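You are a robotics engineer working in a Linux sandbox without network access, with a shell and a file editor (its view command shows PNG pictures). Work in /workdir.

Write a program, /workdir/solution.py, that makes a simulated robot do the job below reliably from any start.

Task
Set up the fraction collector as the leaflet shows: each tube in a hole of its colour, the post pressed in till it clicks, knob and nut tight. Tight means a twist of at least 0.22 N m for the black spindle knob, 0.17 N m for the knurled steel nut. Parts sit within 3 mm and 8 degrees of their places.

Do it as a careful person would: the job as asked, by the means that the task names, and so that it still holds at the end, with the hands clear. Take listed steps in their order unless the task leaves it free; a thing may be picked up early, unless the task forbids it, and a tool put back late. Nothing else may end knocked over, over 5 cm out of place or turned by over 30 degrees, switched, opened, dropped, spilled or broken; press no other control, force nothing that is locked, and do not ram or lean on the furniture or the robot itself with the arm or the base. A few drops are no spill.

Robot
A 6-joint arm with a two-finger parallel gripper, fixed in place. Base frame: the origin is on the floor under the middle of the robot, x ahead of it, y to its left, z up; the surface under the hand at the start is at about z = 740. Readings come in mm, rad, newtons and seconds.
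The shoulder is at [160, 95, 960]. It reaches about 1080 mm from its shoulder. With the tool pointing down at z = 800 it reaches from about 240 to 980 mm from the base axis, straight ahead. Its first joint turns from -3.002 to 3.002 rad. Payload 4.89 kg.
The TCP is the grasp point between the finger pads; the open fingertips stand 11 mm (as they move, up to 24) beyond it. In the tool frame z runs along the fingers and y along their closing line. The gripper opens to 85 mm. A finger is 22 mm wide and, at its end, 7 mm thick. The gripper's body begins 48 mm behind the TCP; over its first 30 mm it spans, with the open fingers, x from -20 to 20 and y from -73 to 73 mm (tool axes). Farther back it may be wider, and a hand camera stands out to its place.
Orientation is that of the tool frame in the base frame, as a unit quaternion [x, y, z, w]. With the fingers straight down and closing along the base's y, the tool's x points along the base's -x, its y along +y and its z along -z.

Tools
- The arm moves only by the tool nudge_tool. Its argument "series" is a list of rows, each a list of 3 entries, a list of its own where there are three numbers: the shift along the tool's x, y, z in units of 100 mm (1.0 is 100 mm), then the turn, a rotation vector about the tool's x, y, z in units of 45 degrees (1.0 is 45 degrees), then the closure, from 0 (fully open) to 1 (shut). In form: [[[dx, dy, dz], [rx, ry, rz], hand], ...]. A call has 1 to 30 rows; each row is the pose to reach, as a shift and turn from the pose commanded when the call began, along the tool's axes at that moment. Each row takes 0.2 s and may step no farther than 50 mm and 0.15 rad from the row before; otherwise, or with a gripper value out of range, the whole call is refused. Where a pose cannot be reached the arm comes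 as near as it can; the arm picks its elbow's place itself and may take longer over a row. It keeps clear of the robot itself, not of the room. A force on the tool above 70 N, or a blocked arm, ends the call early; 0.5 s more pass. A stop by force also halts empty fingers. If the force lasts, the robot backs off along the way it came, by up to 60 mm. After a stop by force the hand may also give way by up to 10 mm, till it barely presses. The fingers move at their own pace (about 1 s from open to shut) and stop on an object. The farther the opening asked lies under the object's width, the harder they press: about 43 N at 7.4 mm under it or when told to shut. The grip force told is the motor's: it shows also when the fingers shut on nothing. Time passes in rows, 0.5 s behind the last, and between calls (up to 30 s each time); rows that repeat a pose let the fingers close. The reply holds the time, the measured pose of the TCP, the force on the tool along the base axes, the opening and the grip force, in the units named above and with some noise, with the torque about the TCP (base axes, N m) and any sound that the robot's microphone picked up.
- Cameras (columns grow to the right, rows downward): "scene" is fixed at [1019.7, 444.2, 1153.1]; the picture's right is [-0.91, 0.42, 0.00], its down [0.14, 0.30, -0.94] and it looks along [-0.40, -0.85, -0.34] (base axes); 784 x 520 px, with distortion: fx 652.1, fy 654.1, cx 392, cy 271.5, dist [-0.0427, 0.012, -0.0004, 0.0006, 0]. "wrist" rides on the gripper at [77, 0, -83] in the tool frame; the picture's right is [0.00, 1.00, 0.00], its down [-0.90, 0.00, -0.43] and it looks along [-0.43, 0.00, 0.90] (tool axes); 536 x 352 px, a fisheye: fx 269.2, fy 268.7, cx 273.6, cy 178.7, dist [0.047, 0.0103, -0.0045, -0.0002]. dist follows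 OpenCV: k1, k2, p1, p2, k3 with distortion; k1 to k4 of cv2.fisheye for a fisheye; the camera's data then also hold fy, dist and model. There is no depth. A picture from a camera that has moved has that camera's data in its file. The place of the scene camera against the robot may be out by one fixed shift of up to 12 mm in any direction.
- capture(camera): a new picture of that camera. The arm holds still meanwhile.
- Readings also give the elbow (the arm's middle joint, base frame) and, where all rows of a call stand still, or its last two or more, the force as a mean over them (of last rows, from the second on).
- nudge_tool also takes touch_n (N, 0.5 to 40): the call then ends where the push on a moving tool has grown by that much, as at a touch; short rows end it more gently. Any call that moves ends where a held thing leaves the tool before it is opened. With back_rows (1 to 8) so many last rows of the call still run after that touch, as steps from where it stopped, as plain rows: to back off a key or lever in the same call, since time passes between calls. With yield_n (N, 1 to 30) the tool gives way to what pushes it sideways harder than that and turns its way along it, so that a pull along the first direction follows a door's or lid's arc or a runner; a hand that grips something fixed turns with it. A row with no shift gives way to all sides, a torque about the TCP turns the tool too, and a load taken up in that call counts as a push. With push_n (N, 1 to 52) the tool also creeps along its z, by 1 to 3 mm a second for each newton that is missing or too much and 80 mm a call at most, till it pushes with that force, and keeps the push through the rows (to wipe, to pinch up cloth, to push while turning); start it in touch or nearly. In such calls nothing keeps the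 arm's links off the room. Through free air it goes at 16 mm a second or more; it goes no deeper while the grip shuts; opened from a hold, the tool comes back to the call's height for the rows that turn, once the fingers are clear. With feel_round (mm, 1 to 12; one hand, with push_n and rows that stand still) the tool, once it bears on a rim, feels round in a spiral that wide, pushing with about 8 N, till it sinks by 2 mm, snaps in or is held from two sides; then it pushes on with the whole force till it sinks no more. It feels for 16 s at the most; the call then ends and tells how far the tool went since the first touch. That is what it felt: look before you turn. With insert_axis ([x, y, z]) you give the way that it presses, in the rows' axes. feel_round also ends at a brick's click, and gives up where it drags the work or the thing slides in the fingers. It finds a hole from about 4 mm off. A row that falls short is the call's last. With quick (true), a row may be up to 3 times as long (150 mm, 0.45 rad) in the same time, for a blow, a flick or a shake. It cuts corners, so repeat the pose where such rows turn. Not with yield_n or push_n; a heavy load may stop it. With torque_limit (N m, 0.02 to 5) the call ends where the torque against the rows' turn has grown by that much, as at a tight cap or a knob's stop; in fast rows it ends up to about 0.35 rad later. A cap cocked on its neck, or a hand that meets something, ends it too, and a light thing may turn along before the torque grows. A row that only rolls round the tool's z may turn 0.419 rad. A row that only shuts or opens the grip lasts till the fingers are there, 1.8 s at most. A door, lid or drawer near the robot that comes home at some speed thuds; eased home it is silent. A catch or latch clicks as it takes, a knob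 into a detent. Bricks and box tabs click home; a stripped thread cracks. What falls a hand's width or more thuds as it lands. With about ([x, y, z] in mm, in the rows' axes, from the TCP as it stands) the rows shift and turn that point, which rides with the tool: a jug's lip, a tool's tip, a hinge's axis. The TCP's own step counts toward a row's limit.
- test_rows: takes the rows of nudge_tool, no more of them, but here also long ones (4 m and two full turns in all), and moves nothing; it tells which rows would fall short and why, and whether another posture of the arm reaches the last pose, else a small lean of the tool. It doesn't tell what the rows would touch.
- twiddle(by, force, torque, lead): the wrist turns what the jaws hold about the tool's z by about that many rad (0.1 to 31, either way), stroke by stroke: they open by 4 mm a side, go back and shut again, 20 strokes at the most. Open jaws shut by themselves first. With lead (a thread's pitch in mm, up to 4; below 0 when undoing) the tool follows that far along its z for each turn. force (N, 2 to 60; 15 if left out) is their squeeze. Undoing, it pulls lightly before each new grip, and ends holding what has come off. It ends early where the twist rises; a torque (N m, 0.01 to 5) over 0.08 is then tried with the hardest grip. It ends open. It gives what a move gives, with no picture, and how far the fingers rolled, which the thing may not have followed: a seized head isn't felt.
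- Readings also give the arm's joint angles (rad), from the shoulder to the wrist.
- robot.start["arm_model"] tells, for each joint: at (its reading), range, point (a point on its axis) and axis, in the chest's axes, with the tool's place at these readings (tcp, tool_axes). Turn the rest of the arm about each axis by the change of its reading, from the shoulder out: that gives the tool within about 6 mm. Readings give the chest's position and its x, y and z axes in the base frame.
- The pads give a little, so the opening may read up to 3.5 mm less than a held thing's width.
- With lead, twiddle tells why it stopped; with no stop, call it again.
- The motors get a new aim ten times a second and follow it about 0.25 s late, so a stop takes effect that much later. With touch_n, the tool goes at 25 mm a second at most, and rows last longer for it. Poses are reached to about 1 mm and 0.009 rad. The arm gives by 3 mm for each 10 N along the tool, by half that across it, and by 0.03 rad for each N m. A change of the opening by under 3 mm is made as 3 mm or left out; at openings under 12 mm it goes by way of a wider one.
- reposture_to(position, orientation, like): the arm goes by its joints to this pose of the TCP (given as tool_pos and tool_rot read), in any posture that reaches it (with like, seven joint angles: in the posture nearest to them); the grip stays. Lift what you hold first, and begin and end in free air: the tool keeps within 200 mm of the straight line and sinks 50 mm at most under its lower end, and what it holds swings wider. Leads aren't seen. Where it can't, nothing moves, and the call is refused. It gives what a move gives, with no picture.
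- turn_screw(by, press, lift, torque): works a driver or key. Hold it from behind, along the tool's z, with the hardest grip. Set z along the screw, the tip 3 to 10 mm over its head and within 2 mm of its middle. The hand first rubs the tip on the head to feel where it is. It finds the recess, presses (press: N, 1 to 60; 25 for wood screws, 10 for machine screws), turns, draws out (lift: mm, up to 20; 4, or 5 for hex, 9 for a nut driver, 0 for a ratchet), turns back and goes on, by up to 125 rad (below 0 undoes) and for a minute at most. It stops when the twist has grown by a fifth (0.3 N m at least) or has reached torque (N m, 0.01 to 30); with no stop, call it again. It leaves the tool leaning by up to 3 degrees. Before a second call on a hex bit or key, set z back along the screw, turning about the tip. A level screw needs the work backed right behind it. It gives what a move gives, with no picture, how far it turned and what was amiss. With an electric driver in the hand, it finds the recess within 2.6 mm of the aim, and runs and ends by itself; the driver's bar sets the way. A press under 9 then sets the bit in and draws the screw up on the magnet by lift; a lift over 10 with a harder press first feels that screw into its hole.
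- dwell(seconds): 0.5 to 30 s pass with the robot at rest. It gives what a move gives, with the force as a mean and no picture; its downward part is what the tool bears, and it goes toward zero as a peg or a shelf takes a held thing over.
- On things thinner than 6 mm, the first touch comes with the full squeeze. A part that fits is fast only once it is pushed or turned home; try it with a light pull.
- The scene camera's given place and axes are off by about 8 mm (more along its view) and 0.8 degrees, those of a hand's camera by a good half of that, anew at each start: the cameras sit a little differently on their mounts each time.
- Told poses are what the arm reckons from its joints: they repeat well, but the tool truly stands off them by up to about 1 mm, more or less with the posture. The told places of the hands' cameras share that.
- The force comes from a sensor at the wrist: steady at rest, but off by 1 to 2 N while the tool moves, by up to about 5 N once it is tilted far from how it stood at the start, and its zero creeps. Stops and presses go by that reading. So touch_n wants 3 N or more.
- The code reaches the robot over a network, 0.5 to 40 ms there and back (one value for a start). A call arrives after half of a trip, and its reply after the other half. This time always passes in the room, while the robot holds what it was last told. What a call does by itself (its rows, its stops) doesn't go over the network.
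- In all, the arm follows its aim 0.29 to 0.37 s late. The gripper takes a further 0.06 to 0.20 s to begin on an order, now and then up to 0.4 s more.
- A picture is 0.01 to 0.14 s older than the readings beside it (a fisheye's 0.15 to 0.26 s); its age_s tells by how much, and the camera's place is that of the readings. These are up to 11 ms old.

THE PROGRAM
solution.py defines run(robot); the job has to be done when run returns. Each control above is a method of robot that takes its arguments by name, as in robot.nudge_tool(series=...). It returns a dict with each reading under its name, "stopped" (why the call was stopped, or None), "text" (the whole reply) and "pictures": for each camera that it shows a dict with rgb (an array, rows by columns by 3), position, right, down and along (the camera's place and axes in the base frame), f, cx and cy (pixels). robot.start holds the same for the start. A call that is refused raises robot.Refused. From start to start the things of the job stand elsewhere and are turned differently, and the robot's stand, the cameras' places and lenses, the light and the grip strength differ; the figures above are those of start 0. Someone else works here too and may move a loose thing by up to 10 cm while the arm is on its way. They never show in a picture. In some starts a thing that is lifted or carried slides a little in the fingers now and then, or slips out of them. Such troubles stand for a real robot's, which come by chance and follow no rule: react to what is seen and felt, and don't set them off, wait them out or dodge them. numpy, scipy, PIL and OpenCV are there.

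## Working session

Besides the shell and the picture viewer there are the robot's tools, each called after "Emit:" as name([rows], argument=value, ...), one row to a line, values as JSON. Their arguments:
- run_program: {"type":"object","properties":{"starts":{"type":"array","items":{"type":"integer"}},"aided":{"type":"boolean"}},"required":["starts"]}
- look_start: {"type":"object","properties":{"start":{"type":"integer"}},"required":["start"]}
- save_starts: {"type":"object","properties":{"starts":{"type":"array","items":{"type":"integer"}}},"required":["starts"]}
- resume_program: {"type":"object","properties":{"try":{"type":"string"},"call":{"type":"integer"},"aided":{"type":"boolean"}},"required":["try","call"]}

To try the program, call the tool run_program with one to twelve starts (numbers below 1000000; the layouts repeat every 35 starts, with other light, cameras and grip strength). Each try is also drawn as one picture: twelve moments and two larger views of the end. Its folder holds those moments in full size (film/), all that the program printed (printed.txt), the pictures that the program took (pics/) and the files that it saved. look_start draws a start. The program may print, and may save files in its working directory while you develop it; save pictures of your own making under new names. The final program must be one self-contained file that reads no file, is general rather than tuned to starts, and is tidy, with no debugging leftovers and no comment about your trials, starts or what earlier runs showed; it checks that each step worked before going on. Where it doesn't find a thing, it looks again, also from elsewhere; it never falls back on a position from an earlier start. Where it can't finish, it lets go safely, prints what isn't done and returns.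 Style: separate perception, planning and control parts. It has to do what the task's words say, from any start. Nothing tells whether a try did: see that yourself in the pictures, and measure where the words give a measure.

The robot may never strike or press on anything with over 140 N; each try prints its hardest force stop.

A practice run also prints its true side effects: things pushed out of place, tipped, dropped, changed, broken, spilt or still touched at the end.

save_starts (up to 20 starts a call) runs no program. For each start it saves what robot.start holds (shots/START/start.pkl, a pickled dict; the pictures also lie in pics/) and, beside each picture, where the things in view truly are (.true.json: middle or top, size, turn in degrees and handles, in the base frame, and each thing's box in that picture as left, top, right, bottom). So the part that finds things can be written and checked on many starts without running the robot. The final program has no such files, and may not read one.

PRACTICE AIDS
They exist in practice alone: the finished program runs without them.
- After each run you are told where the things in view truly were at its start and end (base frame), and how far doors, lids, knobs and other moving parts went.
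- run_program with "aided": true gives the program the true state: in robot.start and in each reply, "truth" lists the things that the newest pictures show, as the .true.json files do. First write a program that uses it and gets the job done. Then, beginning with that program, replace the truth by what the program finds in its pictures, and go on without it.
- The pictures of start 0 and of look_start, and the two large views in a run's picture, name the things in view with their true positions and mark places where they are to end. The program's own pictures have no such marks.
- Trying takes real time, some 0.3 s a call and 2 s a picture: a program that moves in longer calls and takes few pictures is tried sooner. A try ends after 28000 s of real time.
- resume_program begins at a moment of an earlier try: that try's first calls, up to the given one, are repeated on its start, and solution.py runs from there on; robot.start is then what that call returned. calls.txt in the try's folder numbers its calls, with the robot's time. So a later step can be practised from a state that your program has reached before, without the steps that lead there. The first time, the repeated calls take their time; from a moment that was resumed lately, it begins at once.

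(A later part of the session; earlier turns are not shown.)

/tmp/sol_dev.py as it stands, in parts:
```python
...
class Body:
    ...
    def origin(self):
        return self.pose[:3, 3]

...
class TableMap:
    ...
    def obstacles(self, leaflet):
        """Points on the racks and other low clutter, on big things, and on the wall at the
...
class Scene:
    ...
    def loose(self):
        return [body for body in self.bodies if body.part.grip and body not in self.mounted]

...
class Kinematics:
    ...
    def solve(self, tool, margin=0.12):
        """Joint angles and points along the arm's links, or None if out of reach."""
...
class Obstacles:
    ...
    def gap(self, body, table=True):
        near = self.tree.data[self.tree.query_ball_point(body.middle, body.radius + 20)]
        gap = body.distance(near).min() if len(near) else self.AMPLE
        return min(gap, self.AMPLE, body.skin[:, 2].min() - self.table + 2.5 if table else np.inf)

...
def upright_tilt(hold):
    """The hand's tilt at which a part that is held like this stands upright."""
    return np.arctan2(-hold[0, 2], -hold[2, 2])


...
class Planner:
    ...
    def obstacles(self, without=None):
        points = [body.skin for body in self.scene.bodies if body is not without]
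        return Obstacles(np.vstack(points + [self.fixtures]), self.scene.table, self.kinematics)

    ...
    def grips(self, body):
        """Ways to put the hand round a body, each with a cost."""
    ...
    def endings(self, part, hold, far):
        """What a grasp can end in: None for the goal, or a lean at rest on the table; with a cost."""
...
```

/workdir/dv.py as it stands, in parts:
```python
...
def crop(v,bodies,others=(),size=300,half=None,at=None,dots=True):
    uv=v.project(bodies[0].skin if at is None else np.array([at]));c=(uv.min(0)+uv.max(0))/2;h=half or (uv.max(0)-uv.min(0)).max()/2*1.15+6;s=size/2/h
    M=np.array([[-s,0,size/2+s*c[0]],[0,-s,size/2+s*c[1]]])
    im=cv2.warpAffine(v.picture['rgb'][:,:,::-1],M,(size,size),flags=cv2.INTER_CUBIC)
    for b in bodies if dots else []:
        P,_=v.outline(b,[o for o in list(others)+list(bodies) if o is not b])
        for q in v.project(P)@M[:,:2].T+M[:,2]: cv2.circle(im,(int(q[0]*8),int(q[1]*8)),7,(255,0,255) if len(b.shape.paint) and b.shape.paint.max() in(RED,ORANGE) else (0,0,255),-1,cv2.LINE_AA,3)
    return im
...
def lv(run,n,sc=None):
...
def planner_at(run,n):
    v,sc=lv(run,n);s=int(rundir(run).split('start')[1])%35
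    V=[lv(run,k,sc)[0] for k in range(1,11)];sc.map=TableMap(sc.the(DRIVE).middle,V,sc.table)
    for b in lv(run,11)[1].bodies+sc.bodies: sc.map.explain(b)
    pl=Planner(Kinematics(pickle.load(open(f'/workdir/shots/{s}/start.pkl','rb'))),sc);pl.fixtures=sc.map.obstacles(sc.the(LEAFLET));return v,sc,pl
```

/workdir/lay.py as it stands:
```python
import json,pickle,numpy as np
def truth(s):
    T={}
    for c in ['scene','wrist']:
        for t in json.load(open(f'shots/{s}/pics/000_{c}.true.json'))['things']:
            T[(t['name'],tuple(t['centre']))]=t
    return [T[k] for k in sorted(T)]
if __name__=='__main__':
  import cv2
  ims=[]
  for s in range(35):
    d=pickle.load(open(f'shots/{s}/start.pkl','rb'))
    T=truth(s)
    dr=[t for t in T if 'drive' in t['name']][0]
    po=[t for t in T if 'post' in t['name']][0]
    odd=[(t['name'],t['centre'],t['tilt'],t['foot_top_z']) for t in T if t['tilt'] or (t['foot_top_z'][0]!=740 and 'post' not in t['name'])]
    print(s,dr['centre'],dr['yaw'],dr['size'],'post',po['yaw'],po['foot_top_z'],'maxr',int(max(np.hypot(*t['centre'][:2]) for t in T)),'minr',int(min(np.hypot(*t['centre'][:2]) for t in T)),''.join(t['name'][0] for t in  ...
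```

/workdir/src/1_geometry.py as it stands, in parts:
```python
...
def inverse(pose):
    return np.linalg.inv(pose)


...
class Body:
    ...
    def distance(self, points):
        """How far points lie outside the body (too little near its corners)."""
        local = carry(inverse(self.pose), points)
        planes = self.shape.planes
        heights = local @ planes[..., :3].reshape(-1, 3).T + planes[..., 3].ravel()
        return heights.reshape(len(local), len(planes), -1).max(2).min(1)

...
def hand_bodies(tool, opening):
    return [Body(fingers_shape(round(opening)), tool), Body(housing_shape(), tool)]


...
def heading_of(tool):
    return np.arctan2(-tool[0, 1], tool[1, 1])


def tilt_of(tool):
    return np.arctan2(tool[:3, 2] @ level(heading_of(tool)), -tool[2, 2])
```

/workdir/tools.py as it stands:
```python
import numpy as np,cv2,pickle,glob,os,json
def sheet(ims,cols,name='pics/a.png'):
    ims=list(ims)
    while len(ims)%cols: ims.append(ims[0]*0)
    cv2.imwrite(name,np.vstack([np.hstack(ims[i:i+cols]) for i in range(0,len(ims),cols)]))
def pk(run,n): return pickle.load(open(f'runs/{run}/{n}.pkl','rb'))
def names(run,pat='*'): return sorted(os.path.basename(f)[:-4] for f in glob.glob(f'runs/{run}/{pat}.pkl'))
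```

Emit:
run_program(starts=[61,59,60,62,63,64,65,67,68,69])

```text
start 61: the program ran to its end; ended at 552 s after 173 calls; force stops 0; side effects: none; picture: runs/023_start61/film.png
truly, at the start (base frame, mm): collector drive middle [415.0, 514.0, 802.0], turned -45.0 degrees; silver turntable middle [242.0, 623.0, 758.0], turned -44.0 degrees; black tube disc middle [566.0, 192.0, 750.0], turned 94.0 degrees; red collection tube middle [330.0, 813.0, 775.0], turned 61.0 degrees; red collection tube middle [580.0, 392.0, 775.0], turned -102.0 degrees; green collection tube middle [78.0, 516.0, 775.0], turned 70.0 degrees; green collection tube middle [757.0, 473.0, 775.0], turned 163.0 degrees; green collection tube middle [342.0, 670.0, 775.0], turned 50.0 degrees; yellow collection tube middle [718.0, 423.0, 775.0], turned -74.0 degrees; blue collection tube middle [152.0, 513.0, 775.0], turned -30.0 degrees; blue collection tube middle [773.0, 343.0, 751.0], turned -108.0 degrees; orange drip arm middle [413.0, 307.0, 746.0], turned -146.0 degrees; purple drop counter middle [69.0, 834.0, 752.0], turned -107.0 degrees; steel drip cup middle [129.0, 426.0, 765.0], turned 119.0 degrees; black spindle knob middle [-51.0, 611.0, 751.0], turned -11.0 degrees; square post middle [175.0, 852.0, 802.0], turned -30.0 degrees
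truly, at the end (base frame, mm): collector drive middle [415.0, 514.0, 802.0], turned -45.0 degrees; silver turntable middle [403.0, 531.0, 814.0], turned -61.0 degrees; black tube disc middle [403.0, 530.0, 842.0], turned -45.0 degrees; red collection tube middle [330.0, 813.0, 775.0], turned 61.0 degrees; red collection tube middle [580.0, 392.0, 775.0], turned -102.0 degrees; green collection tube middle [78.0, 516.0, 775.0], turned 70.0 degrees; green collection tube middle [757.0, 473.0, 775.0], turned 163.0 degrees; green collection tube middle [342.0, 670.0, 775.0], turned 50.0 degrees; yellow collection tube middle [363.0, 489.0, 835.0], turned -49.0 degrees; blue collection tube middle [403.0, 472.0, 835.0], turned -85.0 degrees; blue collection tube middle [773.0, 343.0, 751.0], turned -108.0 degrees; orange drip arm middle [413.0, 307.0, 746.0], turned -146.0 degrees; purple drop counter middle [69.0, 834.0, 752.0], turned -107.0 degrees; steel drip cup middle [129.0, 426.0, 765.0], turned 119.0 degrees; black spindle knob middle [403.0, 530.0, 863.0], turned -83.0 degrees; square post middle [175.0, 852.0, 802.0], turned -30.0 degrees
Trouble: there is no room to take the blue tube.
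Trouble: there is no room to take the blue tube.
Trouble: there is no room to take the blue tube.
Trouble: there is no room to take the blue tube.
Trouble: there is no room to take the blue tube.
Trouble: the blue tube could not be fitted.
Not done: blue tube, red tube, red tube, green tube, green tube, green tube, post, drip arm, nut, drop counter, drip cup

start 59: the program ran to its end; ended at 1170 s after 429 calls; force stops 0; side effects: none; picture: runs/023_start59/film.png
truly, at the start (base frame, mm): collector drive middle [707.0, 20.0, 802.0], turned -90.0 degrees; silver turntable middle [457.0, 206.0, 758.0], turned 74.0 degrees; black tube disc middle [609.0, -276.0, 750.0], turned 29.0 degrees; red collection tube middle [715.0, 209.0, 775.0], turned -139.0 degrees; red collection tube middle [746.0, -368.0, 775.0], turned -128.0 degrees; green collection tube middle [735.0, 271.0, 775.0], turned 165.0 degrees; green collection tube middle [839.0, -389.0, 775.0], turned 41.0 degrees; green collection tube middle [476.0, 353.0, 775.0], turned 141.0 degrees; yellow collection tube middle [847.0, -65.0, 775.0], turned 40.0 degrees; blue collection tube middle [848.0, 215.0, 775.0], turned 68.0 degrees; blue collection tube middle [861.0, -295.0, 775.0], turned 24.0 degrees; orange drip arm middle [536.0, -65.0, 746.0], turned -77.0 degrees; purple drop counter middle [664.0, 162.0, 752.0], turned -24.0 degrees; steel drip cup middle [704.0, 486.0, 765.0], turned 58.0 degrees; black spindle knob middle [444.0, -51.0, 751.0], turned 39.0 degrees; square post middle [743.0, 382.0, 802.0], turned -88.0 degrees
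truly, at the end (base frame, mm): collector drive middle [706.0, 20.0, 802.0], turned -90.0 degrees; silver turntable middle [710.0, 40.0, 814.0], turned 49.0 degrees; black tube disc middle [710.0, 40.0, 842.0], turned -90.0 degrees; red collection tube middle [751.0, -2.0, 835.0], turned -157.0 degrees; red collection tube middle [768.0, 40.0, 835.0], turned -67.0 degrees; green collection tube middle [750.0, 80.0, 835.0], turned 119.0 degrees; green collection tube middle [669.0, 81.0, 835.0], turned 90.0 degrees; green collection tube middle [709.0, 99.0, 835.0], turned 109.0 degrees; yellow collection tube middle [652.0, 40.0, 835.0], turned 48.0 degrees; blue collection tube middle [669.0, -1.0, 835.0], turned 22.0 degrees; blue collection tube middle [710.0, -18.0, 835.0], turned 43.0 degrees; orange drip arm middle [751.0, -30.0, 890.0], turned -90.0 degrees; purple drop counter middle [751.0, -1.0, 898.0], turned 68.0 degrees; steel drip cup middle [752.0, -1.0, 915.0], turned 21.0 degrees; black spindle knob middle [710.0, 40.0, 863.0], turned 22.0 degrees; square post middle [751.0, -60.0, 848.0], turned -90.0 degrees
All is set up.

start 60: the program ran to its end; ended at 1125 s after 405 calls; force stops 0; side effects: none; picture: runs/023_start60/film.png
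truly, at the start (base frame, mm): collector drive middle [549.0, -521.0, 802.0], turned -135.0 degrees; silver turntable middle [665.0, -344.0, 758.0], turned -128.0 degrees; black tube disc middle [216.0, -540.0, 750.0], turned -64.0 degrees; red collection tube middle [900.0, -422.0, 775.0], turned -134.0 degrees; red collection tube middle [351.0, -469.0, 775.0], turned 149.0 degrees; green collection tube middle [702.0, -552.0, 775.0], turned -39.0 degrees; green collection tube middle [364.0, -747.0, 775.0], turned -104.0 degrees; green collection tube middle [502.0, -379.0, 775.0], turned 141.0 degrees; yellow collection tube middle [482.0, -824.0, 775.0], turned 33.0 degrees; blue collection tube middle [576.0, -125.0, 775.0], turned 157.0 degrees; blue collection tube middle [446.0, -622.0, 775.0], turned -100.0 degrees; orange drip arm middle [368.0, -281.0, 746.0], turned -35.0 degrees; purple drop counter middle [828.0, -242.0, 752.0], turned -47.0 degrees; steel drip cup middle [524.0, -290.0, 765.0], turned -105.0 degrees; black spindle knob middle [447.0, -432.0, 751.0], turned -167.0 degrees; square post middle [796.0, -289.0, 802.0], turned -135.0 degrees
truly, at the end (base frame, mm): collector drive middle [549.0, -520.0, 802.0], turned -135.0 degrees; silver turntable middle [566.0, -509.0, 814.0], turned -143.0 degrees; black tube disc middle [566.0, -509.0, 842.0], turned -135.0 degrees; red collection tube middle [607.0, -549.0, 835.0], turned -123.0 degrees; red collection tube middle [566.0, -567.0, 835.0], turned 159.0 degrees; green collection tube middle [624.0, -509.0, 835.0], turned -70.0 degrees; green collection tube middle [566.0, -451.0, 835.0], turned -48.0 degrees; green collection tube middle [607.0, -468.0, 835.0], turned 141.0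 degrees; yellow collection tube middle [525.0, -468.0, 835.0], turned 51.0 degrees; blue collection tube middle [526.0, -550.0, 835.0], turned 121.0 degrees; blue collection tube middle [508.0, -509.0, 835.0], turned -120.0 degrees; orange drip arm middle [545.0, -587.0, 890.0], turned -134.0 degrees; purple drop counter middle [564.0, -566.0, 898.0], turned -138.0 degrees; steel drip cup middle [564.0, -566.0, 915.0], turned -122.0 degrees; black spindle knob middle [566.0, -509.0, 863.0], turned 123.0 degrees; square post middle [524.0, -608.0, 848.0], turned -134.0 degrees
Trouble: the tube disc slipped out of the fingers.
All is set up.

start 62: the program ran to its end; ended at 1257 s after 475 calls; force stops 0; side effects: none; picture: runs/023_start62/film.png
truly, at the start (base frame, mm): collector drive middle [486.0, 514.0, 802.0], turned -45.0 degrees; silver turntable middle [285.0, 621.0, 758.0], turned 38.0 degrees; black tube disc middle [558.0, 184.0, 750.0], turned 117.0 degrees; red collection tube middle [70.0, 609.0, 775.0], turned 170.0 degrees; red collection tube middle [862.0, 463.0, 775.0], turned -105.0 degrees; green collection tube middle [184.0, 854.0, 775.0], turned -40.0 degrees; green collection tube middle [795.0, 483.0, 775.0], turned 56.0 degrees; green collection tube middle [414.0, 880.0, 775.0], turned 50.0 degrees; yellow collection tube middle [678.0, 372.0, 775.0], turned -28.0 degrees; blue collection tube middle [371.0, 898.0, 775.0], turned 131.0 degrees; blue collection tube middle [600.0, 353.0, 775.0], turned -26.0 degrees; orange drip arm middle [408.0, 281.0, 746.0], turned -6.0 degrees; purple drop counter middle [278.0, 872.0, 752.0], turned 13.0 degrees; steel drip cup middle [88.0, 485.0, 765.0],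 turned -91.0 degrees; black spindle knob middle [260.0, 465.0, 751.0], turned 137.0 degrees; square post middle [241.0, 759.0, 802.0], turned -47.0 degrees
truly, at the end (base frame, mm): collector drive middle [486.0, 514.0, 802.0], turned -45.0 degrees; silver turntable middle [474.0, 530.0, 814.0], turned 20.0 degrees; black tube disc middle [474.0, 530.0, 842.0], turned -45.0 degrees; red collection tube middle [514.0, 572.0, 835.0], turned 147.0 degrees; red collection tube middle [532.0, 530.0, 835.0], turned -86.0 degrees; green collection tube middle [416.0, 529.0, 835.0], turned -51.0 degrees; green collection tube middle [433.0, 571.0, 835.0], turned 19.0 degrees; green collection tube middle [474.0, 588.0, 835.0], turned -23.0 degrees; yellow collection tube middle [433.0, 489.0, 835.0], turned -6.0 degrees; blue collection tube middle [515.0, 490.0, 835.0], turned 107.0 degrees; blue collection tube middle [474.0, 472.0, 835.0], turned -40.0 degrees; orange drip arm middle [552.0, 510.0, 890.0], turned -45.0 degrees; purple drop counter middle [532.0, 530.0, 898.0], turned -15.0 degrees; steel drip cup middle [532.0, 530.0, 915.0], turned -129.0 degrees; black spindle knob middle [474.0, 530.0, 863.0], turned 86.0 degrees; square post middle [574.0, 488.0, 848.0], turned -45.0 degrees
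All is set up.

start 63: the program ran to its end; ended at 1159 s after 424 calls; force stops 0; side effects: none; picture: runs/023_start63/film.png
truly, at the start (base frame, mm): collector drive middle [450.0, 620.0, 802.0], turned -45.0 degrees; silver turntable middle [258.0, 741.0, 758.0], turned -42.0 degrees; black tube disc middle [544.0, 299.0, 750.0], turned 36.0 degrees; red collection tube middle [268.0, 577.0, 775.0], turned -48.0 degrees; red collection tube middle [634.0, 480.0, 775.0], turned 4.0 degrees; green collection tube middle [373.0, 926.0, 775.0], turned -110.0 degrees; green collection tube middle [269.0, 482.0, 775.0], turned -102.0 degrees; green collection tube middle [519.0, 746.0, 775.0], turned 25.0 degrees; yellow collection tube middle [538.0, 698.0, 775.0], turned 53.0 degrees; blue collection tube middle [20.0, 654.0, 775.0], turned -7.0 degrees; blue collection tube middle [669.0, 436.0, 775.0], turned 68.0 degrees; orange drip arm middle [426.0, 416.0, 746.0], turned -152.0 degrees; purple drop counter middle [172.0, 573.0, 752.0], turned -40.0 degrees; steel drip cup middle [127.0, 496.0, 765.0], turned -121.0 degrees; black spindle knob middle [225.0, 542.0, 751.0], turned 143.0 degrees; square post middle [178.0, 921.0, 802.0], turned -24.0 degrees
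truly, at the end (base frame, mm): collector drive middle [450.0, 620.0, 802.0], turned -45.0 degrees; silver turntable middle [438.0, 637.0, 814.0], turned -57.0 degrees; black tube disc middle [438.0, 636.0, 842.0], turned -45.0 degrees; red collection tube middle [480.0, 677.0, 835.0], turned -45.0 degrees; red collection tube middle [497.0, 636.0, 835.0], turned 13.0 degrees; green collection tube middle [381.0, 636.0, 835.0], turned -103.0 degrees; green collection tube middle [398.0, 677.0, 835.0], turned -105.0 degrees; green collection tube middle [439.0, 693.0, 835.0], turned -17.0 degrees; yellow collection tube middle [397.0, 595.0, 835.0], turned 88.0 degrees; blue collection tube middle [479.0, 595.0, 835.0], turned -46.0 degrees; blue collection tube middle [438.0, 578.0, 835.0], turned 55.0 degrees; orange drip arm middle [516.0, 616.0, 890.0], turned -45.0 degrees; purple drop counter middle [496.0, 636.0, 898.0], turned -63.0 degrees; steel drip cup middle [496.0, 636.0, 915.0], turned -142.0 degrees; black spindle knob middle [439.0, 636.0, 863.0], turned 103.0 degrees; square post middle [538.0, 595.0, 848.0], turned -44.0 degrees
All is set up.

start 64: the program ran to its end; ended at 1180 s after 420 calls; force stops 0; side effects: none; picture: runs/023_start64/film.png
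truly, at the start (base frame, mm): collector drive middle [657.0, -330.0, 802.0], turned -90.0 degrees; silver turntable middle [615.0, -115.0, 758.0], turned -90.0 degrees; black tube disc middle [498.0, -599.0, 750.0], turned 116.0 degrees; red collection tube middle [784.0, -270.0, 775.0], turned -174.0 degrees; red collection tube middle [786.0, -415.0, 775.0], turned 135.0 degrees; green collection tube middle [458.0, -241.0, 775.0], turned -53.0 degrees; green collection tube middle [774.0, -314.0, 775.0], turned -4.0 degrees; green collection tube middle [867.0, -30.0, 775.0], turned 64.0 degrees; yellow collection tube middle [865.0, -624.0, 775.0], turned 75.0 degrees; blue collection tube middle [840.0, 13.0, 775.0], turned -96.0 degrees; blue collection tube middle [819.0, -604.0, 775.0], turned 39.0 degrees; orange drip arm middle [413.0, -326.0, 746.0], turned -122.0 degrees; purple drop counter middle [436.0, -77.0, 752.0], turned 122.0 degrees; steel drip cup middle [415.0, -180.0, 765.0], turned -162.0 degrees; black spindle knob middle [358.0, -88.0, 751.0], turned 160.0 degrees; square post middle [670.0, 41.0, 802.0], turned -100.0 degrees
truly, at the end (base frame, mm): collector drive middle [656.0, -330.0, 802.0], turned -90.0 degrees; silver turntable middle [660.0, -310.0, 814.0], turned -103.0 degrees; black tube disc middle [660.0, -310.0, 842.0], turned -90.0 degrees; red collection tube middle [718.0, -310.0, 835.0], turned 77.0 degrees; red collection tube middle [701.0, -351.0, 835.0], turned 151.0 degrees; green collection tube middle [661.0, -252.0, 835.0], turned -44.0 degrees; green collection tube middle [702.0, -269.0, 835.0], turned -16.0 degrees; green collection tube middle [619.0, -269.0, 835.0], turned 92.0 degrees; yellow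 collection tube middle [603.0, -309.0, 835.0], turned 69.0 degrees; blue collection tube middle [660.0, -368.0, 835.0], turned -113.0 degrees; blue collection tube middle [619.0, -352.0, 835.0], turned 165.0 degrees; orange drip arm middle [702.0, -380.0, 890.0], turned -92.0 degrees; purple drop counter middle [703.0, -351.0, 898.0], turned 104.0 degrees; steel drip cup middle [704.0, -351.0, 915.0], turned -164.0 degrees; black spindle knob middle [660.0, -310.0, 863.0], turned 112.0 degrees; square post middle [701.0, -410.0, 848.0], turned -91.0 degrees
All is set up.

start 65: the program ran to its end; ended at 825 s after 299 calls; force stops 0; side effects: none; picture: runs/023_start65/film.png
truly, at the start (base frame, mm): collector drive middle [485.0, 514.0, 802.0], turned -45.0 degrees; silver turntable middle [308.0, 633.0, 758.0], turned 139.0 degrees; black tube disc middle [610.0, 327.0, 750.0], turned -66.0 degrees; red collection tube middle [536.0, 654.0, 775.0], turned 153.0 degrees; red collection tube middle [815.0, 333.0, 775.0], turned -36.0 degrees; green collection tube middle [457.0, 744.0, 775.0], turned 53.0 degrees; green collection tube middle [782.0, 445.0, 775.0], turned -171.0 degrees; green collection tube middle [382.0, 831.0, 775.0], turned 26.0 degrees; yellow collection tube middle [708.0, 212.0, 775.0], turned 176.0 degrees; blue collection tube middle [232.0, 459.0, 775.0], turned -89.0 degrees; blue collection tube middle [393.0, 312.0, 775.0], turned -37.0 degrees; orange drip arm middle [331.0, 370.0, 746.0], turned 170.0 degrees; purple drop counter middle [207.0, 837.0, 752.0], turned 17.0 degrees; steel drip cup middle [167.0, 448.0, 765.0], turned 143.0 degrees; black spindle knob middle [61.0, 567.0, 751.0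], turned 74.0 degrees; square post middle [251.0, 767.0, 802.0], turned -45.0 degrees
truly, at the end (base frame, mm): collector drive middle [485.0, 514.0, 802.0], turned -45.0 degrees; silver turntable middle [473.0, 530.0, 814.0], turned 126.0 degrees; black tube disc middle [474.0, 530.0, 842.0], turned -45.0 degrees; red collection tube middle [533.0, 530.0, 835.0], turned 148.0 degrees; red collection tube middle [514.0, 571.0, 835.0], turned 6.0 degrees; green collection tube middle [474.0, 588.0, 835.0], turned 1.0 degrees; green collection tube middle [416.0, 530.0, 835.0], turned -132.0 degrees; green collection tube middle [432.0, 571.0, 835.0], turned 13.0 degrees; yellow collection tube middle [433.0, 489.0, 835.0], turned -149.0 degrees; blue collection tube middle [515.0, 489.0, 835.0], turned -112.0 degrees; blue collection tube middle [473.0, 472.0, 835.0], turned -60.0 degrees; orange drip arm middle [331.0, 370.0, 746.0], turned 170.0 degrees; purple drop counter middle [207.0, 837.0, 752.0], turned 17.0 degrees; steel drip cup middle [167.0, 448.0, 765.0], turned 143.0 degrees; black spindle knob middle [474.0, 530.0, 863.0], turned 0.0 degrees; square post middle [251.0, 767.0, 802.0], turned -45.0 degrees
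Trouble: there is no room to take the post.
Trouble: there is no room to take the post.
Trouble: there is no room to take the post.
Trouble: there is no room to take the post.
Trouble: there is no room to take the post.
Trouble: the post could not be fitted.
Not done: post, drip arm, nut, drop counter, drip cup

start 67: the program ran to its end; ended at 1541 s after 545 calls; force stops 0; side effects: none; picture: runs/023_start67/film.png
truly, at the start (base frame, mm): collector drive middle [514.0, -556.0, 802.0], turned -135.0 degrees; silver turntable middle [629.0, -373.0, 758.0], turned -39.0 degrees; black tube disc middle [236.0, -671.0, 750.0], turned 116.0 degrees; red collection tube middle [748.0, -156.0, 775.0], turned 179.0 degrees; red collection tube middle [403.0, -484.0, 775.0], turned -155.0 degrees; green collection tube middle [868.0, -524.0, 775.0], turned 91.0 degrees; green collection tube middle [307.0, -803.0, 775.0], turned -120.0 degrees; green collection tube middle [807.0, -449.0, 775.0], turned -23.0 degrees; yellow collection tube middle [430.0, -854.0, 775.0], turned 125.0 degrees; blue collection tube middle [824.0, -222.0, 775.0], turned 49.0 degrees; blue collection tube middle [494.0, -903.0, 775.0], turned 16.0 degrees; orange drip arm middle [292.0, -402.0, 746.0], turned -175.0 degrees; purple drop counter middle [585.0, -210.0, 752.0], turned -31.0 degrees; steel drip cup middle [427.0, -295.0, 765.0], turned 20.0 degrees; black spindle knob middle [533.0, -295.0, 751.0], turned 63.0 degrees; square post middle [768.0, -325.0, 802.0], turned -139.0 degrees
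truly, at the end (base frame, mm): collector drive middle [514.0, -556.0, 802.0], turned -135.0 degrees; silver turntable middle [531.0, -544.0, 814.0], turned 145.0 degrees; black tube disc middle [530.0, -544.0, 842.0], turned -135.0 degrees; red collection tube middle [572.0, -585.0, 835.0], turned 176.0 degrees; red collection tube middle [531.0, -601.0, 835.0], turned -153.0 degrees; green collection tube middle [571.0, -502.0, 835.0], turned 108.0 degrees; green collection tube middle [529.0, -486.0, 835.0], turned -61.0 degrees; green collection tube middle [589.0, -544.0, 835.0], turned -59.0 degrees; yellow collection tube middle [489.0, -503.0, 835.0], turned 147.0 degrees; blue collection tube middle [490.0, -585.0, 835.0], turned 11.0 degrees; blue collection tube middle [473.0, -543.0, 835.0], turned 87.0 degrees; orange drip arm middle [510.0, -622.0, 890.0], turned -135.0 degrees; purple drop counter middle [531.0, -602.0, 898.0], turned -60.0 degrees; steel drip cup middle [530.0, -602.0, 915.0], turned 7.0 degrees; black spindle knob middle [531.0, -544.0, 863.0], turned 19.0 degrees; square post middle [489.0, -644.0, 848.0], turned -135.0 degrees
Trouble: the knob slipped out of the fingers.
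All is set up.

start 68: the program ran to its end; ended at 1141 s after 393 calls; force stops 0; side effects: none; picture: runs/023_start68/film.png
truly, at the start (base frame, mm): collector drive middle [707.0, 120.0, 802.0], turned -90.0 degrees; silver turntable middle [668.0, 333.0, 758.0], turned -91.0 degrees; black tube disc middle [655.0, -100.0, 750.0], turned -115.0 degrees; red collection tube middle [463.0, 430.0, 775.0], turned 153.0 degrees; red collection tube middle [837.0, 59.0, 775.0], turned 62.0 degrees; green collection tube middle [518.0, 300.0, 775.0], turned -138.0 degrees; green collection tube middle [855.0, -254.0, 775.0], turned 61.0 degrees; green collection tube middle [547.0, 71.0, 775.0], turned -117.0 degrees; yellow collection tube middle [848.0, -58.0, 775.0], turned -11.0 degrees; blue collection tube middle [917.0, 467.0, 775.0], turned 157.0 degrees; blue collection tube middle [566.0, 119.0, 775.0], turned -31.0 degrees; orange drip arm middle [509.0, -83.0, 746.0], turned -72.0 degrees; purple drop counter middle [546.0, 468.0, 752.0], turned 140.0 degrees; steel drip cup middle [708.0, 604.0, 765.0], turned 97.0 degrees; black spindle knob middle [539.0, 208.0, 751.0], turned -97.0 degrees; square post middle [736.0, 449.0, 802.0], turned -91.0 degrees
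truly, at the end (base frame, mm): collector drive middle [706.0, 120.0, 802.0], turned -90.0 degrees; silver turntable middle [710.0, 140.0, 814.0], turned -108.0 degrees; black tube disc middle [710.0, 140.0, 842.0], turned -90.0 degrees; red collection tube middle [768.0, 141.0, 835.0], turned 131.0 degrees; red collection tube middle [751.0, 100.0, 835.0], turned 66.0 degrees; green collection tube middle [710.0, 198.0, 835.0], turned -154.0 degrees; green collection tube middle [669.0, 181.0, 835.0], turned 110.0 degrees; green collection tube middle [751.0, 182.0, 835.0], turned -156.0 degrees; yellow collection tube middle [652.0, 141.0, 835.0], turned 6.0 degrees; blue collection tube middle [709.0, 82.0, 835.0], turned 136.0 degrees; blue collection tube middle [669.0, 99.0, 835.0], turned -64.0 degrees; orange drip arm middle [750.0, 70.0, 890.0], turned -88.0 degrees; purple drop counter middle [750.0, 99.0, 898.0], turned 113.0 degrees; steel drip cup middle [750.0, 99.0, 915.0], turned 2.0 degrees; black spindle knob middle [710.0, 140.0, 863.0], turned -154.0 degrees; square post middle [751.0, 40.0, 848.0], turned -88.0 degrees
All is set up.

start 69: the program ran to its end; ended at 1083 s after 390 calls; force stops 0; side effects: none; picture: runs/023_start69/film.png
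truly, at the start (base frame, mm): collector drive middle [707.0, -180.0, 802.0], turned -90.0 degrees; silver turntable middle [638.0, 23.0, 758.0], turned -89.0 degrees; black tube disc middle [569.0, -418.0, 750.0], turned -50.0 degrees; red collection tube middle [895.0, 178.0, 775.0], turned 163.0 degrees; red collection tube middle [709.0, -417.0, 775.0], turned 177.0 degrees; green collection tube middle [948.0, 131.0, 775.0], turned -153.0 degrees; green collection tube middle [828.0, -157.0, 775.0], turned 10.0 degrees; green collection tube middle [729.0, 265.0, 775.0], turned 130.0 degrees; yellow collection tube middle [735.0, -365.0, 775.0], turned 81.0 degrees; blue collection tube middle [778.0, 239.0, 775.0], turned 1.0 degrees; blue collection tube middle [715.0, -509.0, 775.0], turned -167.0 degrees; orange drip arm middle [450.0, -107.0, 746.0], turned -104.0 degrees; purple drop counter middle [562.0, -104.0, 752.0], turned -159.0 degrees; steel drip cup middle [636.0, 235.0, 765.0], turned -159.0 degrees; black spindle knob middle [448.0, 129.0, 751.0], turned 142.0 degrees; square post middle [720.0, 165.0, 802.0], turned -90.0 degrees
truly, at the end (base frame, mm): collector drive middle [706.0, -180.0, 802.0], turned -90.0 degrees; silver turntable middle [710.0, -160.0, 814.0], turned -105.0 degrees; black tube disc middle [710.0, -160.0, 842.0], turned -90.0 degrees; red collection tube middle [768.0, -160.0, 835.0], turned -177.0 degrees; red collection tube middle [751.0, -201.0, 835.0], turned -166.0 degrees; green collection tube middle [710.0, -102.0, 835.0], turned -171.0 degrees; green collection tube middle [751.0, -120.0, 835.0], turned -3.0 degrees; green collection tube middle [669.0, -118.0, 835.0], turned 142.0 degrees; yellow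 collection tube middle [652.0, -160.0, 835.0], turned 93.0 degrees; blue collection tube middle [709.0, -218.0, 835.0], turned -33.0 degrees; blue collection tube middle [669.0, -201.0, 835.0], turned -164.0 degrees; orange drip arm middle [751.0, -230.0, 890.0], turned -90.0 degrees; purple drop counter middle [751.0, -201.0, 898.0], turned -163.0 degrees; steel drip cup middle [751.0, -201.0, 915.0], turned 147.0 degrees; black spindle knob middle [710.0, -160.0, 863.0], turned 81.0 degrees; square post middle [751.0, -260.0, 848.0], turned -90.0 degrees
All is set up.
```

```bash
cd /workdir; N=10 python sm.py 023 | cut -c1-200; grep -h " twist " runs/023_*/log.txt | tr '\n' ' '
```

```text
## 023_start59 t1170 views 116 feel: turntable,red,post,arm | low: 
   post@87: search post None  2s
## 023_start60 t1125 views 118 feel: tube disc,knob,post,post,arm,arm | low: 0.01 tube disc@26
   tube disc@24.61: stopped in row 3: the held thing left the tool; the commanded pose is now the measured one
   tube disc@24: the tube disc slipped out of the fingers
   tube disc@26: search tube disc(297.3,-563.9,-1.6 y-73.9) 0.39 3s
## 023_start61 t552 views 61 feel:  | low: 0.37 blue tube@53, 0.37 blue tube@55, 0.37 blue tube@57, 0.37 blue tube@59
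   survey@10: search drop counter(68.5,834.4,24.4 y-180.0 l180) 0.48 0s
   survey@10: search blue tube(805.9,328.8,14.1 y-25.9 l91) 0.33 11s
   survey@17: search blue tube(807.1,333.5,12.4 y-7.0 l92) 0.36 0s
   blue@49: slack -3.6
   blue@51: there is no room to take the blue tube
   blue@51: there is no room to take the blue tube
   blue@53: search blue tube None  2s
   blue@53: there is no room to take the blue tube
   blue@53: there is no room to take the blue tube
   blue@55: search blue tube None  2s
## 023_start62 t1258 views 114 feel: post,arm | low: 
## 023_start63 t1159 views 115 feel: post,post | low: 
   survey@10: search post(176.2,919.9,2.4 y-1.8) 0.32 7s
   post@87: search post None  2s
## 023_start64 t1180 views 119 feel: turntable,green,post,arm | low: 0.05 turntable@17
   turntable@17: search turntable(564.1,-100.6,-0.5 y-0.0) 0.77 0s
   tube disc@29: held 0.69 d [ 3.2 -0.3  0.3] a0.2
   nut@100: set_down 0.0
## 023_start65 t825 views 99 feel: turntable,tube disc | low: 0.23 post@19, 0.31 post@91
   survey@10: search post(16.0,818.5,10.1 y139.3 l92) 0.27 5s
   survey@19: search post(29.7,830.3,6.5 y135.1 l90) 0.38 1s
   turntable@27: held 0.48 d [ 0.5  1.1 -3.9] a0.1
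   post@89: there is no room to take the post
   post@91: search post(18.3,819.8,1.2 y57.4 l85) 0.45 2s
   post@91: there is no room to take the post
   post@91: there is no room to take the post
   post@93: search post(44.2,847.5,4.7 y108.1 l88) 0.34 1s
   post@93: there is no room to take the post
   post@93: there is no room to take the post
## 023_start67 t1541 views 155 feel: turntable,tube disc,yellow,green,post,post,arm | low: 0.01 tube disc@15, 0.01 knob@46, 0.01 knob@51, 0.00 knob@53, 0.24 knob@64, 0.39 knob@67, 0.38 drip arm@147
   turntable@34: held 0.42 d [ 1.4 -1.2 -3.6] a0.3
   knob@44.115: heard: thud stopped in row 6: the held thing left the tool; the commanded pose is now the measured one
   knob@44: the knob slipped out of the fingers
   knob@46: search knob None  0s
   knob@49: search knob(421.7,-302.4,-1.3 y-0.0) 0.34 3s
   knob@51: search knob(414.2,-325.2,21.2 y180.0 l180) 0.72 0s
   knob@51: slack 1.6
   knob@53: search knob None  0s
   knob@56: search knob None  3s
   knob@62: search knob(579.6,-128.7,18.1 y-180.0 l180) 0.49 1s
## 023_start68 t1141 views 114 feel: post,arm | low: 
   red@62: held 0.59 d [-8.1 -0.2 -1.4] a6.7
   red@63: held 0.57 d [-7.7 -0.2 -1.6] a6.5
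   red@64: held 0.40 d [-8.3 -0.2 -2. ] a6.6
## 023_start69 t1083 views 116 feel: blue,post,arm | low: -0.00 nut@98, 0.38 drip arm@108
   blue@52: held 0.36 d [ 5.9 -0.9 -1.5] a7.2
   nut@98: search nut(487.5,-270.2,-1.1 y0.0) 0.65 0s
  .100 t410 {'by': 25, 'force': 25, 'torque': 0.31, 'lead': 1.25} n0 710.1,40.4,142.9 h-22 t-0.7 F[ 0.3  0.  -0.1] Tz-0.01 w52.4/0 fingers rolled: 3.56 strokes: 4 stopped: the twist at the wrist rose to the torque asked for  twist 0.32   .344 t1017 {'by': 25, 'force': 25, 'torque': 0.25, 'lead': 1.0} n0 750.8,-59.0,188.1 h-31 t1.0 F[ 0.2 -0.   0. ] Tz0.01 w37.7/0 fingers rolled: 3.56 strokes: 4 stopped: the twist at the wrist rose to the torque asked for  twist 0.23   .375 t1081 {'by': 25, 'force': 25, 'torque': 0.25, 'lead': 1.0} n0 751.3,-59.3,188.0 h-37 t1.1 F[ 0.1  0.1 -0.1] Tz0.01 w37.7/0 fingers rolled: 2.304 strokes: 4 stopped: the twist at the wrist rose to the torque asked for  twist 0.24   .110 t430 {'by': 25, 'force': 25, 'torque': 0.31, 'lead': 1.25} n0 566.0,-509.8,143.1 h-41 t-0.1 F[ 0.3 -0.1  0.1] Tz-0.02 w54.0/0 fingers rolled: 4.119 strokes: 4 stopped: the twist at the wrist rose to the torque asked for  twist 0.40   .354 t1036 {'by': 25, 'force': 25, 'torque': 0.25, 'lead': 1.0} n0 523.4,-609.0,185.6 h-77 t-0.2 F[ 0.2 -0.3  0.3] Tz-0.01 w37.2/0 fingers rolled: 3.578 strokes: 4 stopped: the twist at the wrist rose to the torque asked for  twist 0.25   .99 t405 {'by': 25, 'force': 25, 'torque': 0.31, 'lead': 1.25} n0 403.8,530.1,142.6 h83 t-0.2 F[-0.3 -0.5  0.1] Tz0.00 w52.0/0 fingers rolled: 3.997 strokes: 4 stopped: the twist at the wrist rose to the torque asked for  twist 0.29   .98 t421 {'by': 25, 'force': 25, 'torque': 0.31, 'lead': 1.25} n0 474.1,529.5,140.0 h76 t-0.8 F[ 0.2 -0.7  0.2] Tz-0.02 w52.5/0 fingers rolled: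 4.049 strokes: 4 stopped: the twist at the wrist rose to the torque asked for  twist 0.37   .340 t1028 {'by': 25, 'force': 25, 'torque': 0.25, 'lead': 1.0} n0 573.9,488.1,186.9 h67 t0.1 F[ 0.6 -0.8  0.3] Tz0.00 w36.8/0 fingers rolled: 3.962 strokes: 4 stopped: the twist at the wrist rose to the torque asked for  twist 0.21   .371 t1094 {'by': 25, 'force': 25, 'torque': 0.25, 'lead': 1.0} n0 574.1,488.3,187.2 h31 t-0.2 F[-0.  -0.6  0.2] Tz0.00 w38.1/0 fingers rolled: 2.81 strokes: 4 stopped: the twist at the wrist rose to the torque asked for  twist 0.22   .402 t1144 {'by': 25, 'force': 25, 'torque': 0.25, 'lead': 1.0} n0 573.7,488.2,187.1 h-4 t-0.3 F[ 0.7 -0.6  0.7] Tz0.02 w38.1/0 fingers rolled: 0.14 strokes: 2 stopped: the twist at the wrist rose to the torque asked for  twist 0.21   .100 t407 {'by': 25, 'force': 25, 'torque': 0.31, 'lead': 1.25} n0 437.9,635.9,142.5 h28 t0.6 F[ 0.3 -0.4 -0.3] Tz-0.01 w52.0/0 fingers rolled: 3.578 strokes: 4 stopped: the twist at the wrist rose to the torque asked for  twist 0.30   .344 t1009 {'by': 25, 'force': 25, 'torque': 0.25, 'lead': 1.0} n0 538.1,594.7,187.7 h23 t0.3 F[ 0.1 -0.5  0.1] Tz-0.02 w36.8/0 fingers rolled: 3.578 strokes: 4 stopped: the twist at the wrist rose to the torque asked for  twist 0.22   .375 t1075 {'by': 25, 'force': 25, 'torque': 0.25, 'lead': 1.0} n0 537.2,594.2,187.9 h48 t0.3 F[ 0.  -0.5  0.4] Tz-0.02 w37.6/0 fingers rolled: 3.142 strokes: 4 stopped: the twist at the wrist rose to the torque asked for  twist 0.23   .102 t421 {'by': 25, 'force': 25, 'torque': 0.31, 'lead': 1.25} n0 660.0,-309.7,142.0 h-53 t-0.9 F[-0.6 -1.1  0.8] Tz0.01 w52.9/0 fingers rolled: 3.508 strokes: 4 stopped: the twist at the wrist rose to the torque asked for  twist 0.39   .365 t1088 {'by': 25, 'force': 25, 'torque': 0.25, 'lead':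 1.0} n0 701.2,-409.6,188.1 h-3 t-0.4 F[-1.2 -0.1  0.4] Tz0.02 w36.4/0 fingers rolled: 3.944 strokes: 4 stopped: the twist at the wrist rose to the torque asked for  twist 0.23   .111 t470 {'by': 25, 'force': 25, 'torque': 0.31, 'lead': 1.25} n0 474.0,530.7,142.5 h75 t-0.3 F[0.  0.2 0. ] Tz0.02 w52.3/0 fingers rolled: 3.927 strokes: 4 stopped: the twist at the wrist rose to the torque asked for  twist 0.31   .202 t681 {'by': 25, 'force': 25, 'torque': 0.31, 'lead': 1.25} n0 531.5,-544.3,140.2 h-24 t0.8 F[ 0.1 -0.2  0.2] Tz0.02 w51.9/0 fingers rolled: 3.944 strokes: 4 stopped: the twist at the wrist rose to the torque asked for  twist 0.36   .461 t1352 {'by': 25, 'force': 25, 'torque': 0.25, 'lead': 1.0} n0 489.6,-644.2,186.9 h-80 t0.6 F[-0.8 -1.1 -1.5] Tz0.00 w36.9/0 fingers rolled: 3.508 strokes: 4 stopped: the twist at the wrist rose to the torque asked for  twist 0.21   .492 t1448 {'by': 25, 'force': 25, 'torque': 0.25, 'lead': 1.0} n0 490.1,-643.2,184.6 h64 t-0.0 F[-0.8 -1.5 -1.5] Tz0.00 w37.2/0 fingers rolled: 7.191 strokes: 7 stopped: the twist at the wrist rose to the torque asked for  twist 0.24   .97 t409 {'by': 25, 'force': 25, 'torque': 0.31, 'lead': 1.25} n0 710.0,140.2,142.8 h42 t0.3 F[0.  0.3 0.6] Tz0.00 w52.1/0 fingers rolled: 3.944 strokes: 4 stopped: the twist at the wrist rose to the torque asked for  twist 0.32   .340 t1050 {'by': 25, 'force': 25, 'torque': 0.25, 'lead': 1.0} n0 750.7,40.0,188.9 h-11 t-0.5 F[-0.  -0.5 -1. ] Tz0.01 w36.3/0 fingers rolled: 6.65 strokes: 5 stopped: the twist at the wrist rose to the torque asked for  twist 0.24   .95 t388 {'by': 25, 'force': 25, 'torque': 0.31, 'lead': 1.25} n0 710.3,-160.6,143.1 h6 t-0.6 F[-0.1  0.  -0.1] Tz0.01 w54.0/0 fingers rolled: 3.997 strokes: 4 stopped: the twist at the wrist rose to the torque asked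 for  twist 0.29   .340 t1000 {'by': 25, 'force': 25, 'torque': 0.25, 'lead': 1.0} n0 751.1,-260.3,187.6 h-46 t-0.5 F[-0.2  0.4 -0.1] Tz0.00 w37.5/0 fingers rolled: 3.56 strokes: 4 stopped: the twist at the wrist rose to the torque asked for  twist 0.23 
```

```bash
cd /workdir && export OMP_NUM_THREADS=1 && grep -n "blue tube\|^ view" runs/023_start61/log.txt | grep -v "^.*survey" | grep -A0 "blue tube([78]" | cut -c1-170 | head -14; python - <<'EOF'
from dv import *
ims=[]
for n in (16,17,50,51,52,53):
    v,sc=lv('023_start61',n)
    bs=[b for b in sc.loose() if b.part.name=='blue tube' and b.origin[0]>700]
    ims+=[crop(v,bs,size=300,half=60,at=(773,343,751),dots=False),crop(v,bs,size=300,half=60,at=(773,343,751))]
sheet(ims,4)
print([x for x in truth(26) if 'blue' in x['name']])
EOF
```

```text
31: search blue tube blue tube(805.9,328.8,14.1 y-25.9 l91) 0.33 11s
--
56: confirm [16, 17] 0.44 blue tube(807.5,333.8,11.6 y-29.2 l91) d [0.9 4.  0.1]
57: search blue tube blue tube(807.1,333.5,12.4 y-7.0 l92) 0.36 0s
58: confirm [17] 0.48 blue tube(807.0,333.5,12.8 y7.5 l91) d [-0.1 -0.   0.4]
--
234: grasp blue tube(807.5,333.8,11.6 y-29.2 l91) 740.9,352.1,18.4 h165 t-48.0 o35 None slack -3.6 0.7s
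--
239: confirm [50, 51] 0.56 blue tube(806.5,329.0,11.2 y-21.5 l91) d [-1.  -4.8 -0.4]
--
246: confirm [52, 53] 0.37 blue tube(806.3,329.2,10.8 y-73.7 l90) d [-0.2  0.2 -0.4]
--
254: confirm [54, 55] 0.37 blue tube(806.5,329.3,10.8 y-85.3 l90) d [ 0.2  0.1 -0. ]
--
[{'name': 'blue collection tube', 'centre': [151.0, 513.0, 775.0], 'size': [22.0, 22.0, 70.0], 'yaw': -30.0, 'tilt': 0, 'foot_top_z': [740.0, 810.0], 'box': [450, -62, 513, -6]}, {'name': 'blue collection tube', 'centre': [773.0, 343.0, 751.0], 'size': [22.0, 22.0, 70.0], 'yaw': -108.0, 'tilt': 90, 'foot_top_z': [737.0, 764.0], 'box': [331, 266, 352, 295]}]
```

View /workdir/pics/a.png

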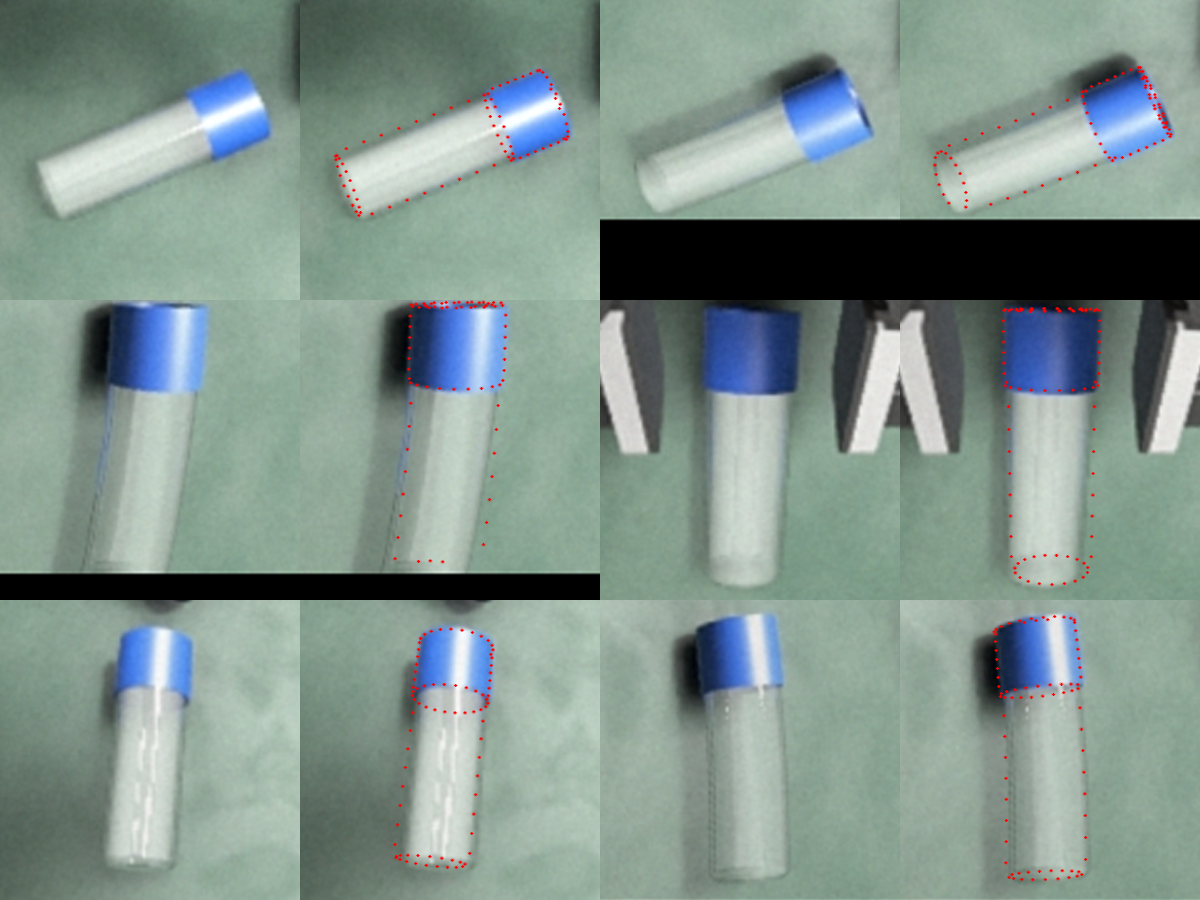

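```bash
cd /workdir && export OMP_NUM_THREADS=1 && cat > t23.py <<'EOF'
from dv import *
v,sc,pl=planner_at('023_start61',52)
b=[b for b in sc.loose() if b.part.name=='blue tube' and b.origin[0]>700][0]
ob=pl.obstacles(without=b)
for cost,tool in pl.grips(b):
    hold=inverse(tool)@b.pose;e=list(pl.endings(b.part,hold,False))
    if not e: continue
    sol=pl.kinematics.solve(tool)
    f,h=hand_bodies(tool,b.part.width+13)
    print('h%.0f t%.0f up%.0f'%(np.degrees(heading_of(tool)),np.degrees(tilt_of(tool)),np.degrees(upright_tilt(hold))),[x[1] for x in e],'sol',sol is not None,'fing %.1f %.1f hous %.1f %.1f own %.1f'%(ob.gap(f),ob.gap(f,False),ob.gap(h),ob.gap(h,False),f.distance(b.skin).min()),'link %.0f'%(ob.tree.query(sol[1])[0].min()) if sol else '')
print(b.pose)
EOF
python t23.py; sed -n '/def hand_shapes\|def hand_bodies\|def fingertip/,/^$/p' src/1_geometry.py; grep -n "def " src/1_geometry.py | tr '\n' ' '
```

```text
h160 t28 up119 [np.float64(1.5707963267948966)] sol True fing -1.2 6.2 hous 18.3 18.3 own 6.0 link 46
h160 t28 up119 [np.float64(1.5707963267948966)] sol True fing 3.2 6.2 hous 17.0 17.0 own 6.0 link 44
h160 t28 up119 [np.float64(1.5707963267948966)] sol True fing 6.7 8.4 hous 16.5 16.5 own 6.0 link 44
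h-20 t-24 up-115 [np.float64(-1.5707963267948966)] sol True fing -0.9 6.9 hous 40.0 40.0 own 6.0 link 60
h-20 t-24 up-115 [np.float64(-1.5707963267948966)] sol True fing 3.7 6.9 hous 40.0 40.0 own 6.0 link 59
h-20 t-24 up-115 [np.float64(-1.5707963267948966)] sol True fing 7.2 7.2 hous 39.9 39.9 own 6.0 link 58
h160 t36 up127 [np.float64(1.5707963267948966)] sol True fing -1.7 5.5 hous 1.1 1.1 own 6.0 link 18
h160 t36 up127 [np.float64(1.5707963267948966)] sol True fing 2.3 6.7 hous 1.1 1.1 own 6.0 link 15
h160 t36 up127 [np.float64(1.5707963267948966)] sol True fing 5.6 10.7 hous 1.1 1.1 own 6.0 link 13
h-20 t36 up-55 [0.0] sol True fing -1.7 -1.6 hous -0.0 -0.0 own 6.0 link 109
h-20 t36 up-55 [0.0] sol True fing -1.5 -1.5 hous -2.7 -2.7 own 6.0 link 113
h-20 t36 up-55 [0.0] sol True fing 0.3 0.3 hous -4.2 -4.2 own 6.0 link 117
h-20 t-34 up-125 [np.float64(-1.5707963267948966)] sol True fing -1.6 5.5 hous 6.4 6.4 own 6.0 link 26
h-20 t-34 up-125 [np.float64(-1.5707963267948966)] sol True fing 2.5 6.2 hous 1.4 1.4 own 6.0 link 23
h-20 t-34 up-125 [np.float64(-1.5707963267948966)] sol True fing 5.8 10.2 hous 1.1 1.1 own 6.0 link 21
h-20 t43 up-48 [0.0] sol True fing -3.1 -3.1 hous -10.4 -10.4 own 6.0 link 92
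h-20 t43 up-48 [0.0] sol True fing -3.1 -3.1 hous -6.3 -6.3 own 6.0 link 96
h-20 t43 up-48 [0.0] sol True fing -1.9 -1.9 hous -6.2 -6.2 own 6.0 link 100
h160 t-48 up43 [None, 0.0] sol True fing -4.8 -4.8 hous 5.8 5.8 own 6.0 link 83
h160 t-48 up43 [None, 0.0] sol True fing -4.8 -4.8 hous 8.0 8.0 own 6.0 link 87
h160 t-48 up43 [None, 0.0] sol True fing -4.8 -4.8 hous 9.9 9.9 own 6.0 link 90
h-20 t-48 up-139 [np.float64(-1.5707963267948966)] sol False fing -1.9 5.5 hous -20.3 -20.3 own 6.0 
h-20 t-48 up-139 [np.float64(-1.5707963267948966)] sol False fing 1.4 9.7 hous -21.5 -21.5 own 6.0 
h-20 t-48 up-139 [np.float64(-1.5707963267948966)] sol False fing 4.1 13.7 hous -21.5 -21.5 own 6.0 
h160 t-55 up36 [None, 0.0] sol True fing -8.6 -8.6 hous -4.0 -4.0 own 6.0 link 55
h160 t-55 up36 [None, 0.0] sol True fing -9.1 -9.1 hous -2.2 -2.2 own 6.0 link 55
h160 t-55 up36 [None, 0.0] sol True fing -7.8 -7.8 hous -0.3 -0.3 own 6.0 link 55
[[  0.017  -0.335  -0.942 806.493]
 [ -0.007  -0.942   0.335 328.976]
 [ -1.      0.001  -0.019 751.179]
 [  0.      0.      0.      1.   ]]
def fingertip(opening):
    """How far the fingertips stand beyond the TCP."""
    return np.sqrt(57.0 ** 2 - (opening / 2 - 5.2) ** 2) - 32.5

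def hand_bodies(tool, opening):
    return [Body(fingers_shape(round(opening)), tool), Body(housing_shape(), tool)]

29:def frame(origin=(0, 0, 0), turn=(0, 0, 0)): 36:def standing(x, y, z, yaw=0.0): 40:def carry(pose, points): 44:def inverse(pose): 48:def shifted(pose, shift): 52:def turned(pose, turn, about): 56:def unit(vectors): 60:def wrap(angle): 64:def yaw_of(pose): 68:def lean_of(pose): 72:def angle_between(first, second): 76:def level(angle): 81:def circle(radius, at=(0, 0), count=12): 86:def rectangle(x, y): 90:def at_height(outline, z): 104:    def __init__(self): 112:    def piece(self, lower, upper, paint=-1, spacing=5.0): 126:    def dab(self, points, paint, normals=UP): 132:    def block(self, x, y, z, paint=-1, spacing=5.0): 136:    def drum(self, radius, z, paint=-1, at=(0, 0), walls=True): 148:    def rim(self, radius, z, at=(0, 0), arc=(0, 2 * np.pi)): 155:    def line(self, start, end): 162:    def border(self, outline, z): 168:    def uprights(self, outline, z): 173:    def _add(self, rows): 180:    def __init__(self, shape, pose, part=None): 186:    def origin(self): 190:    def middle(self): 194:    def spot(self): 198:    def skin(self): 201:    def at(self, pose): 204:    def distance(self, points): 211:    def hides(self, eye, points, grow=-0.6): 229:def fingertip(opening): 235:def fingers_shape(opening): 247:def housing_shape(): 256:def hand_bodies(tool, opening): 260:def tool_pose(position, heading, tilt=0.0): 266:def heading_of(tool): 270:def tilt_of(tool): 
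```

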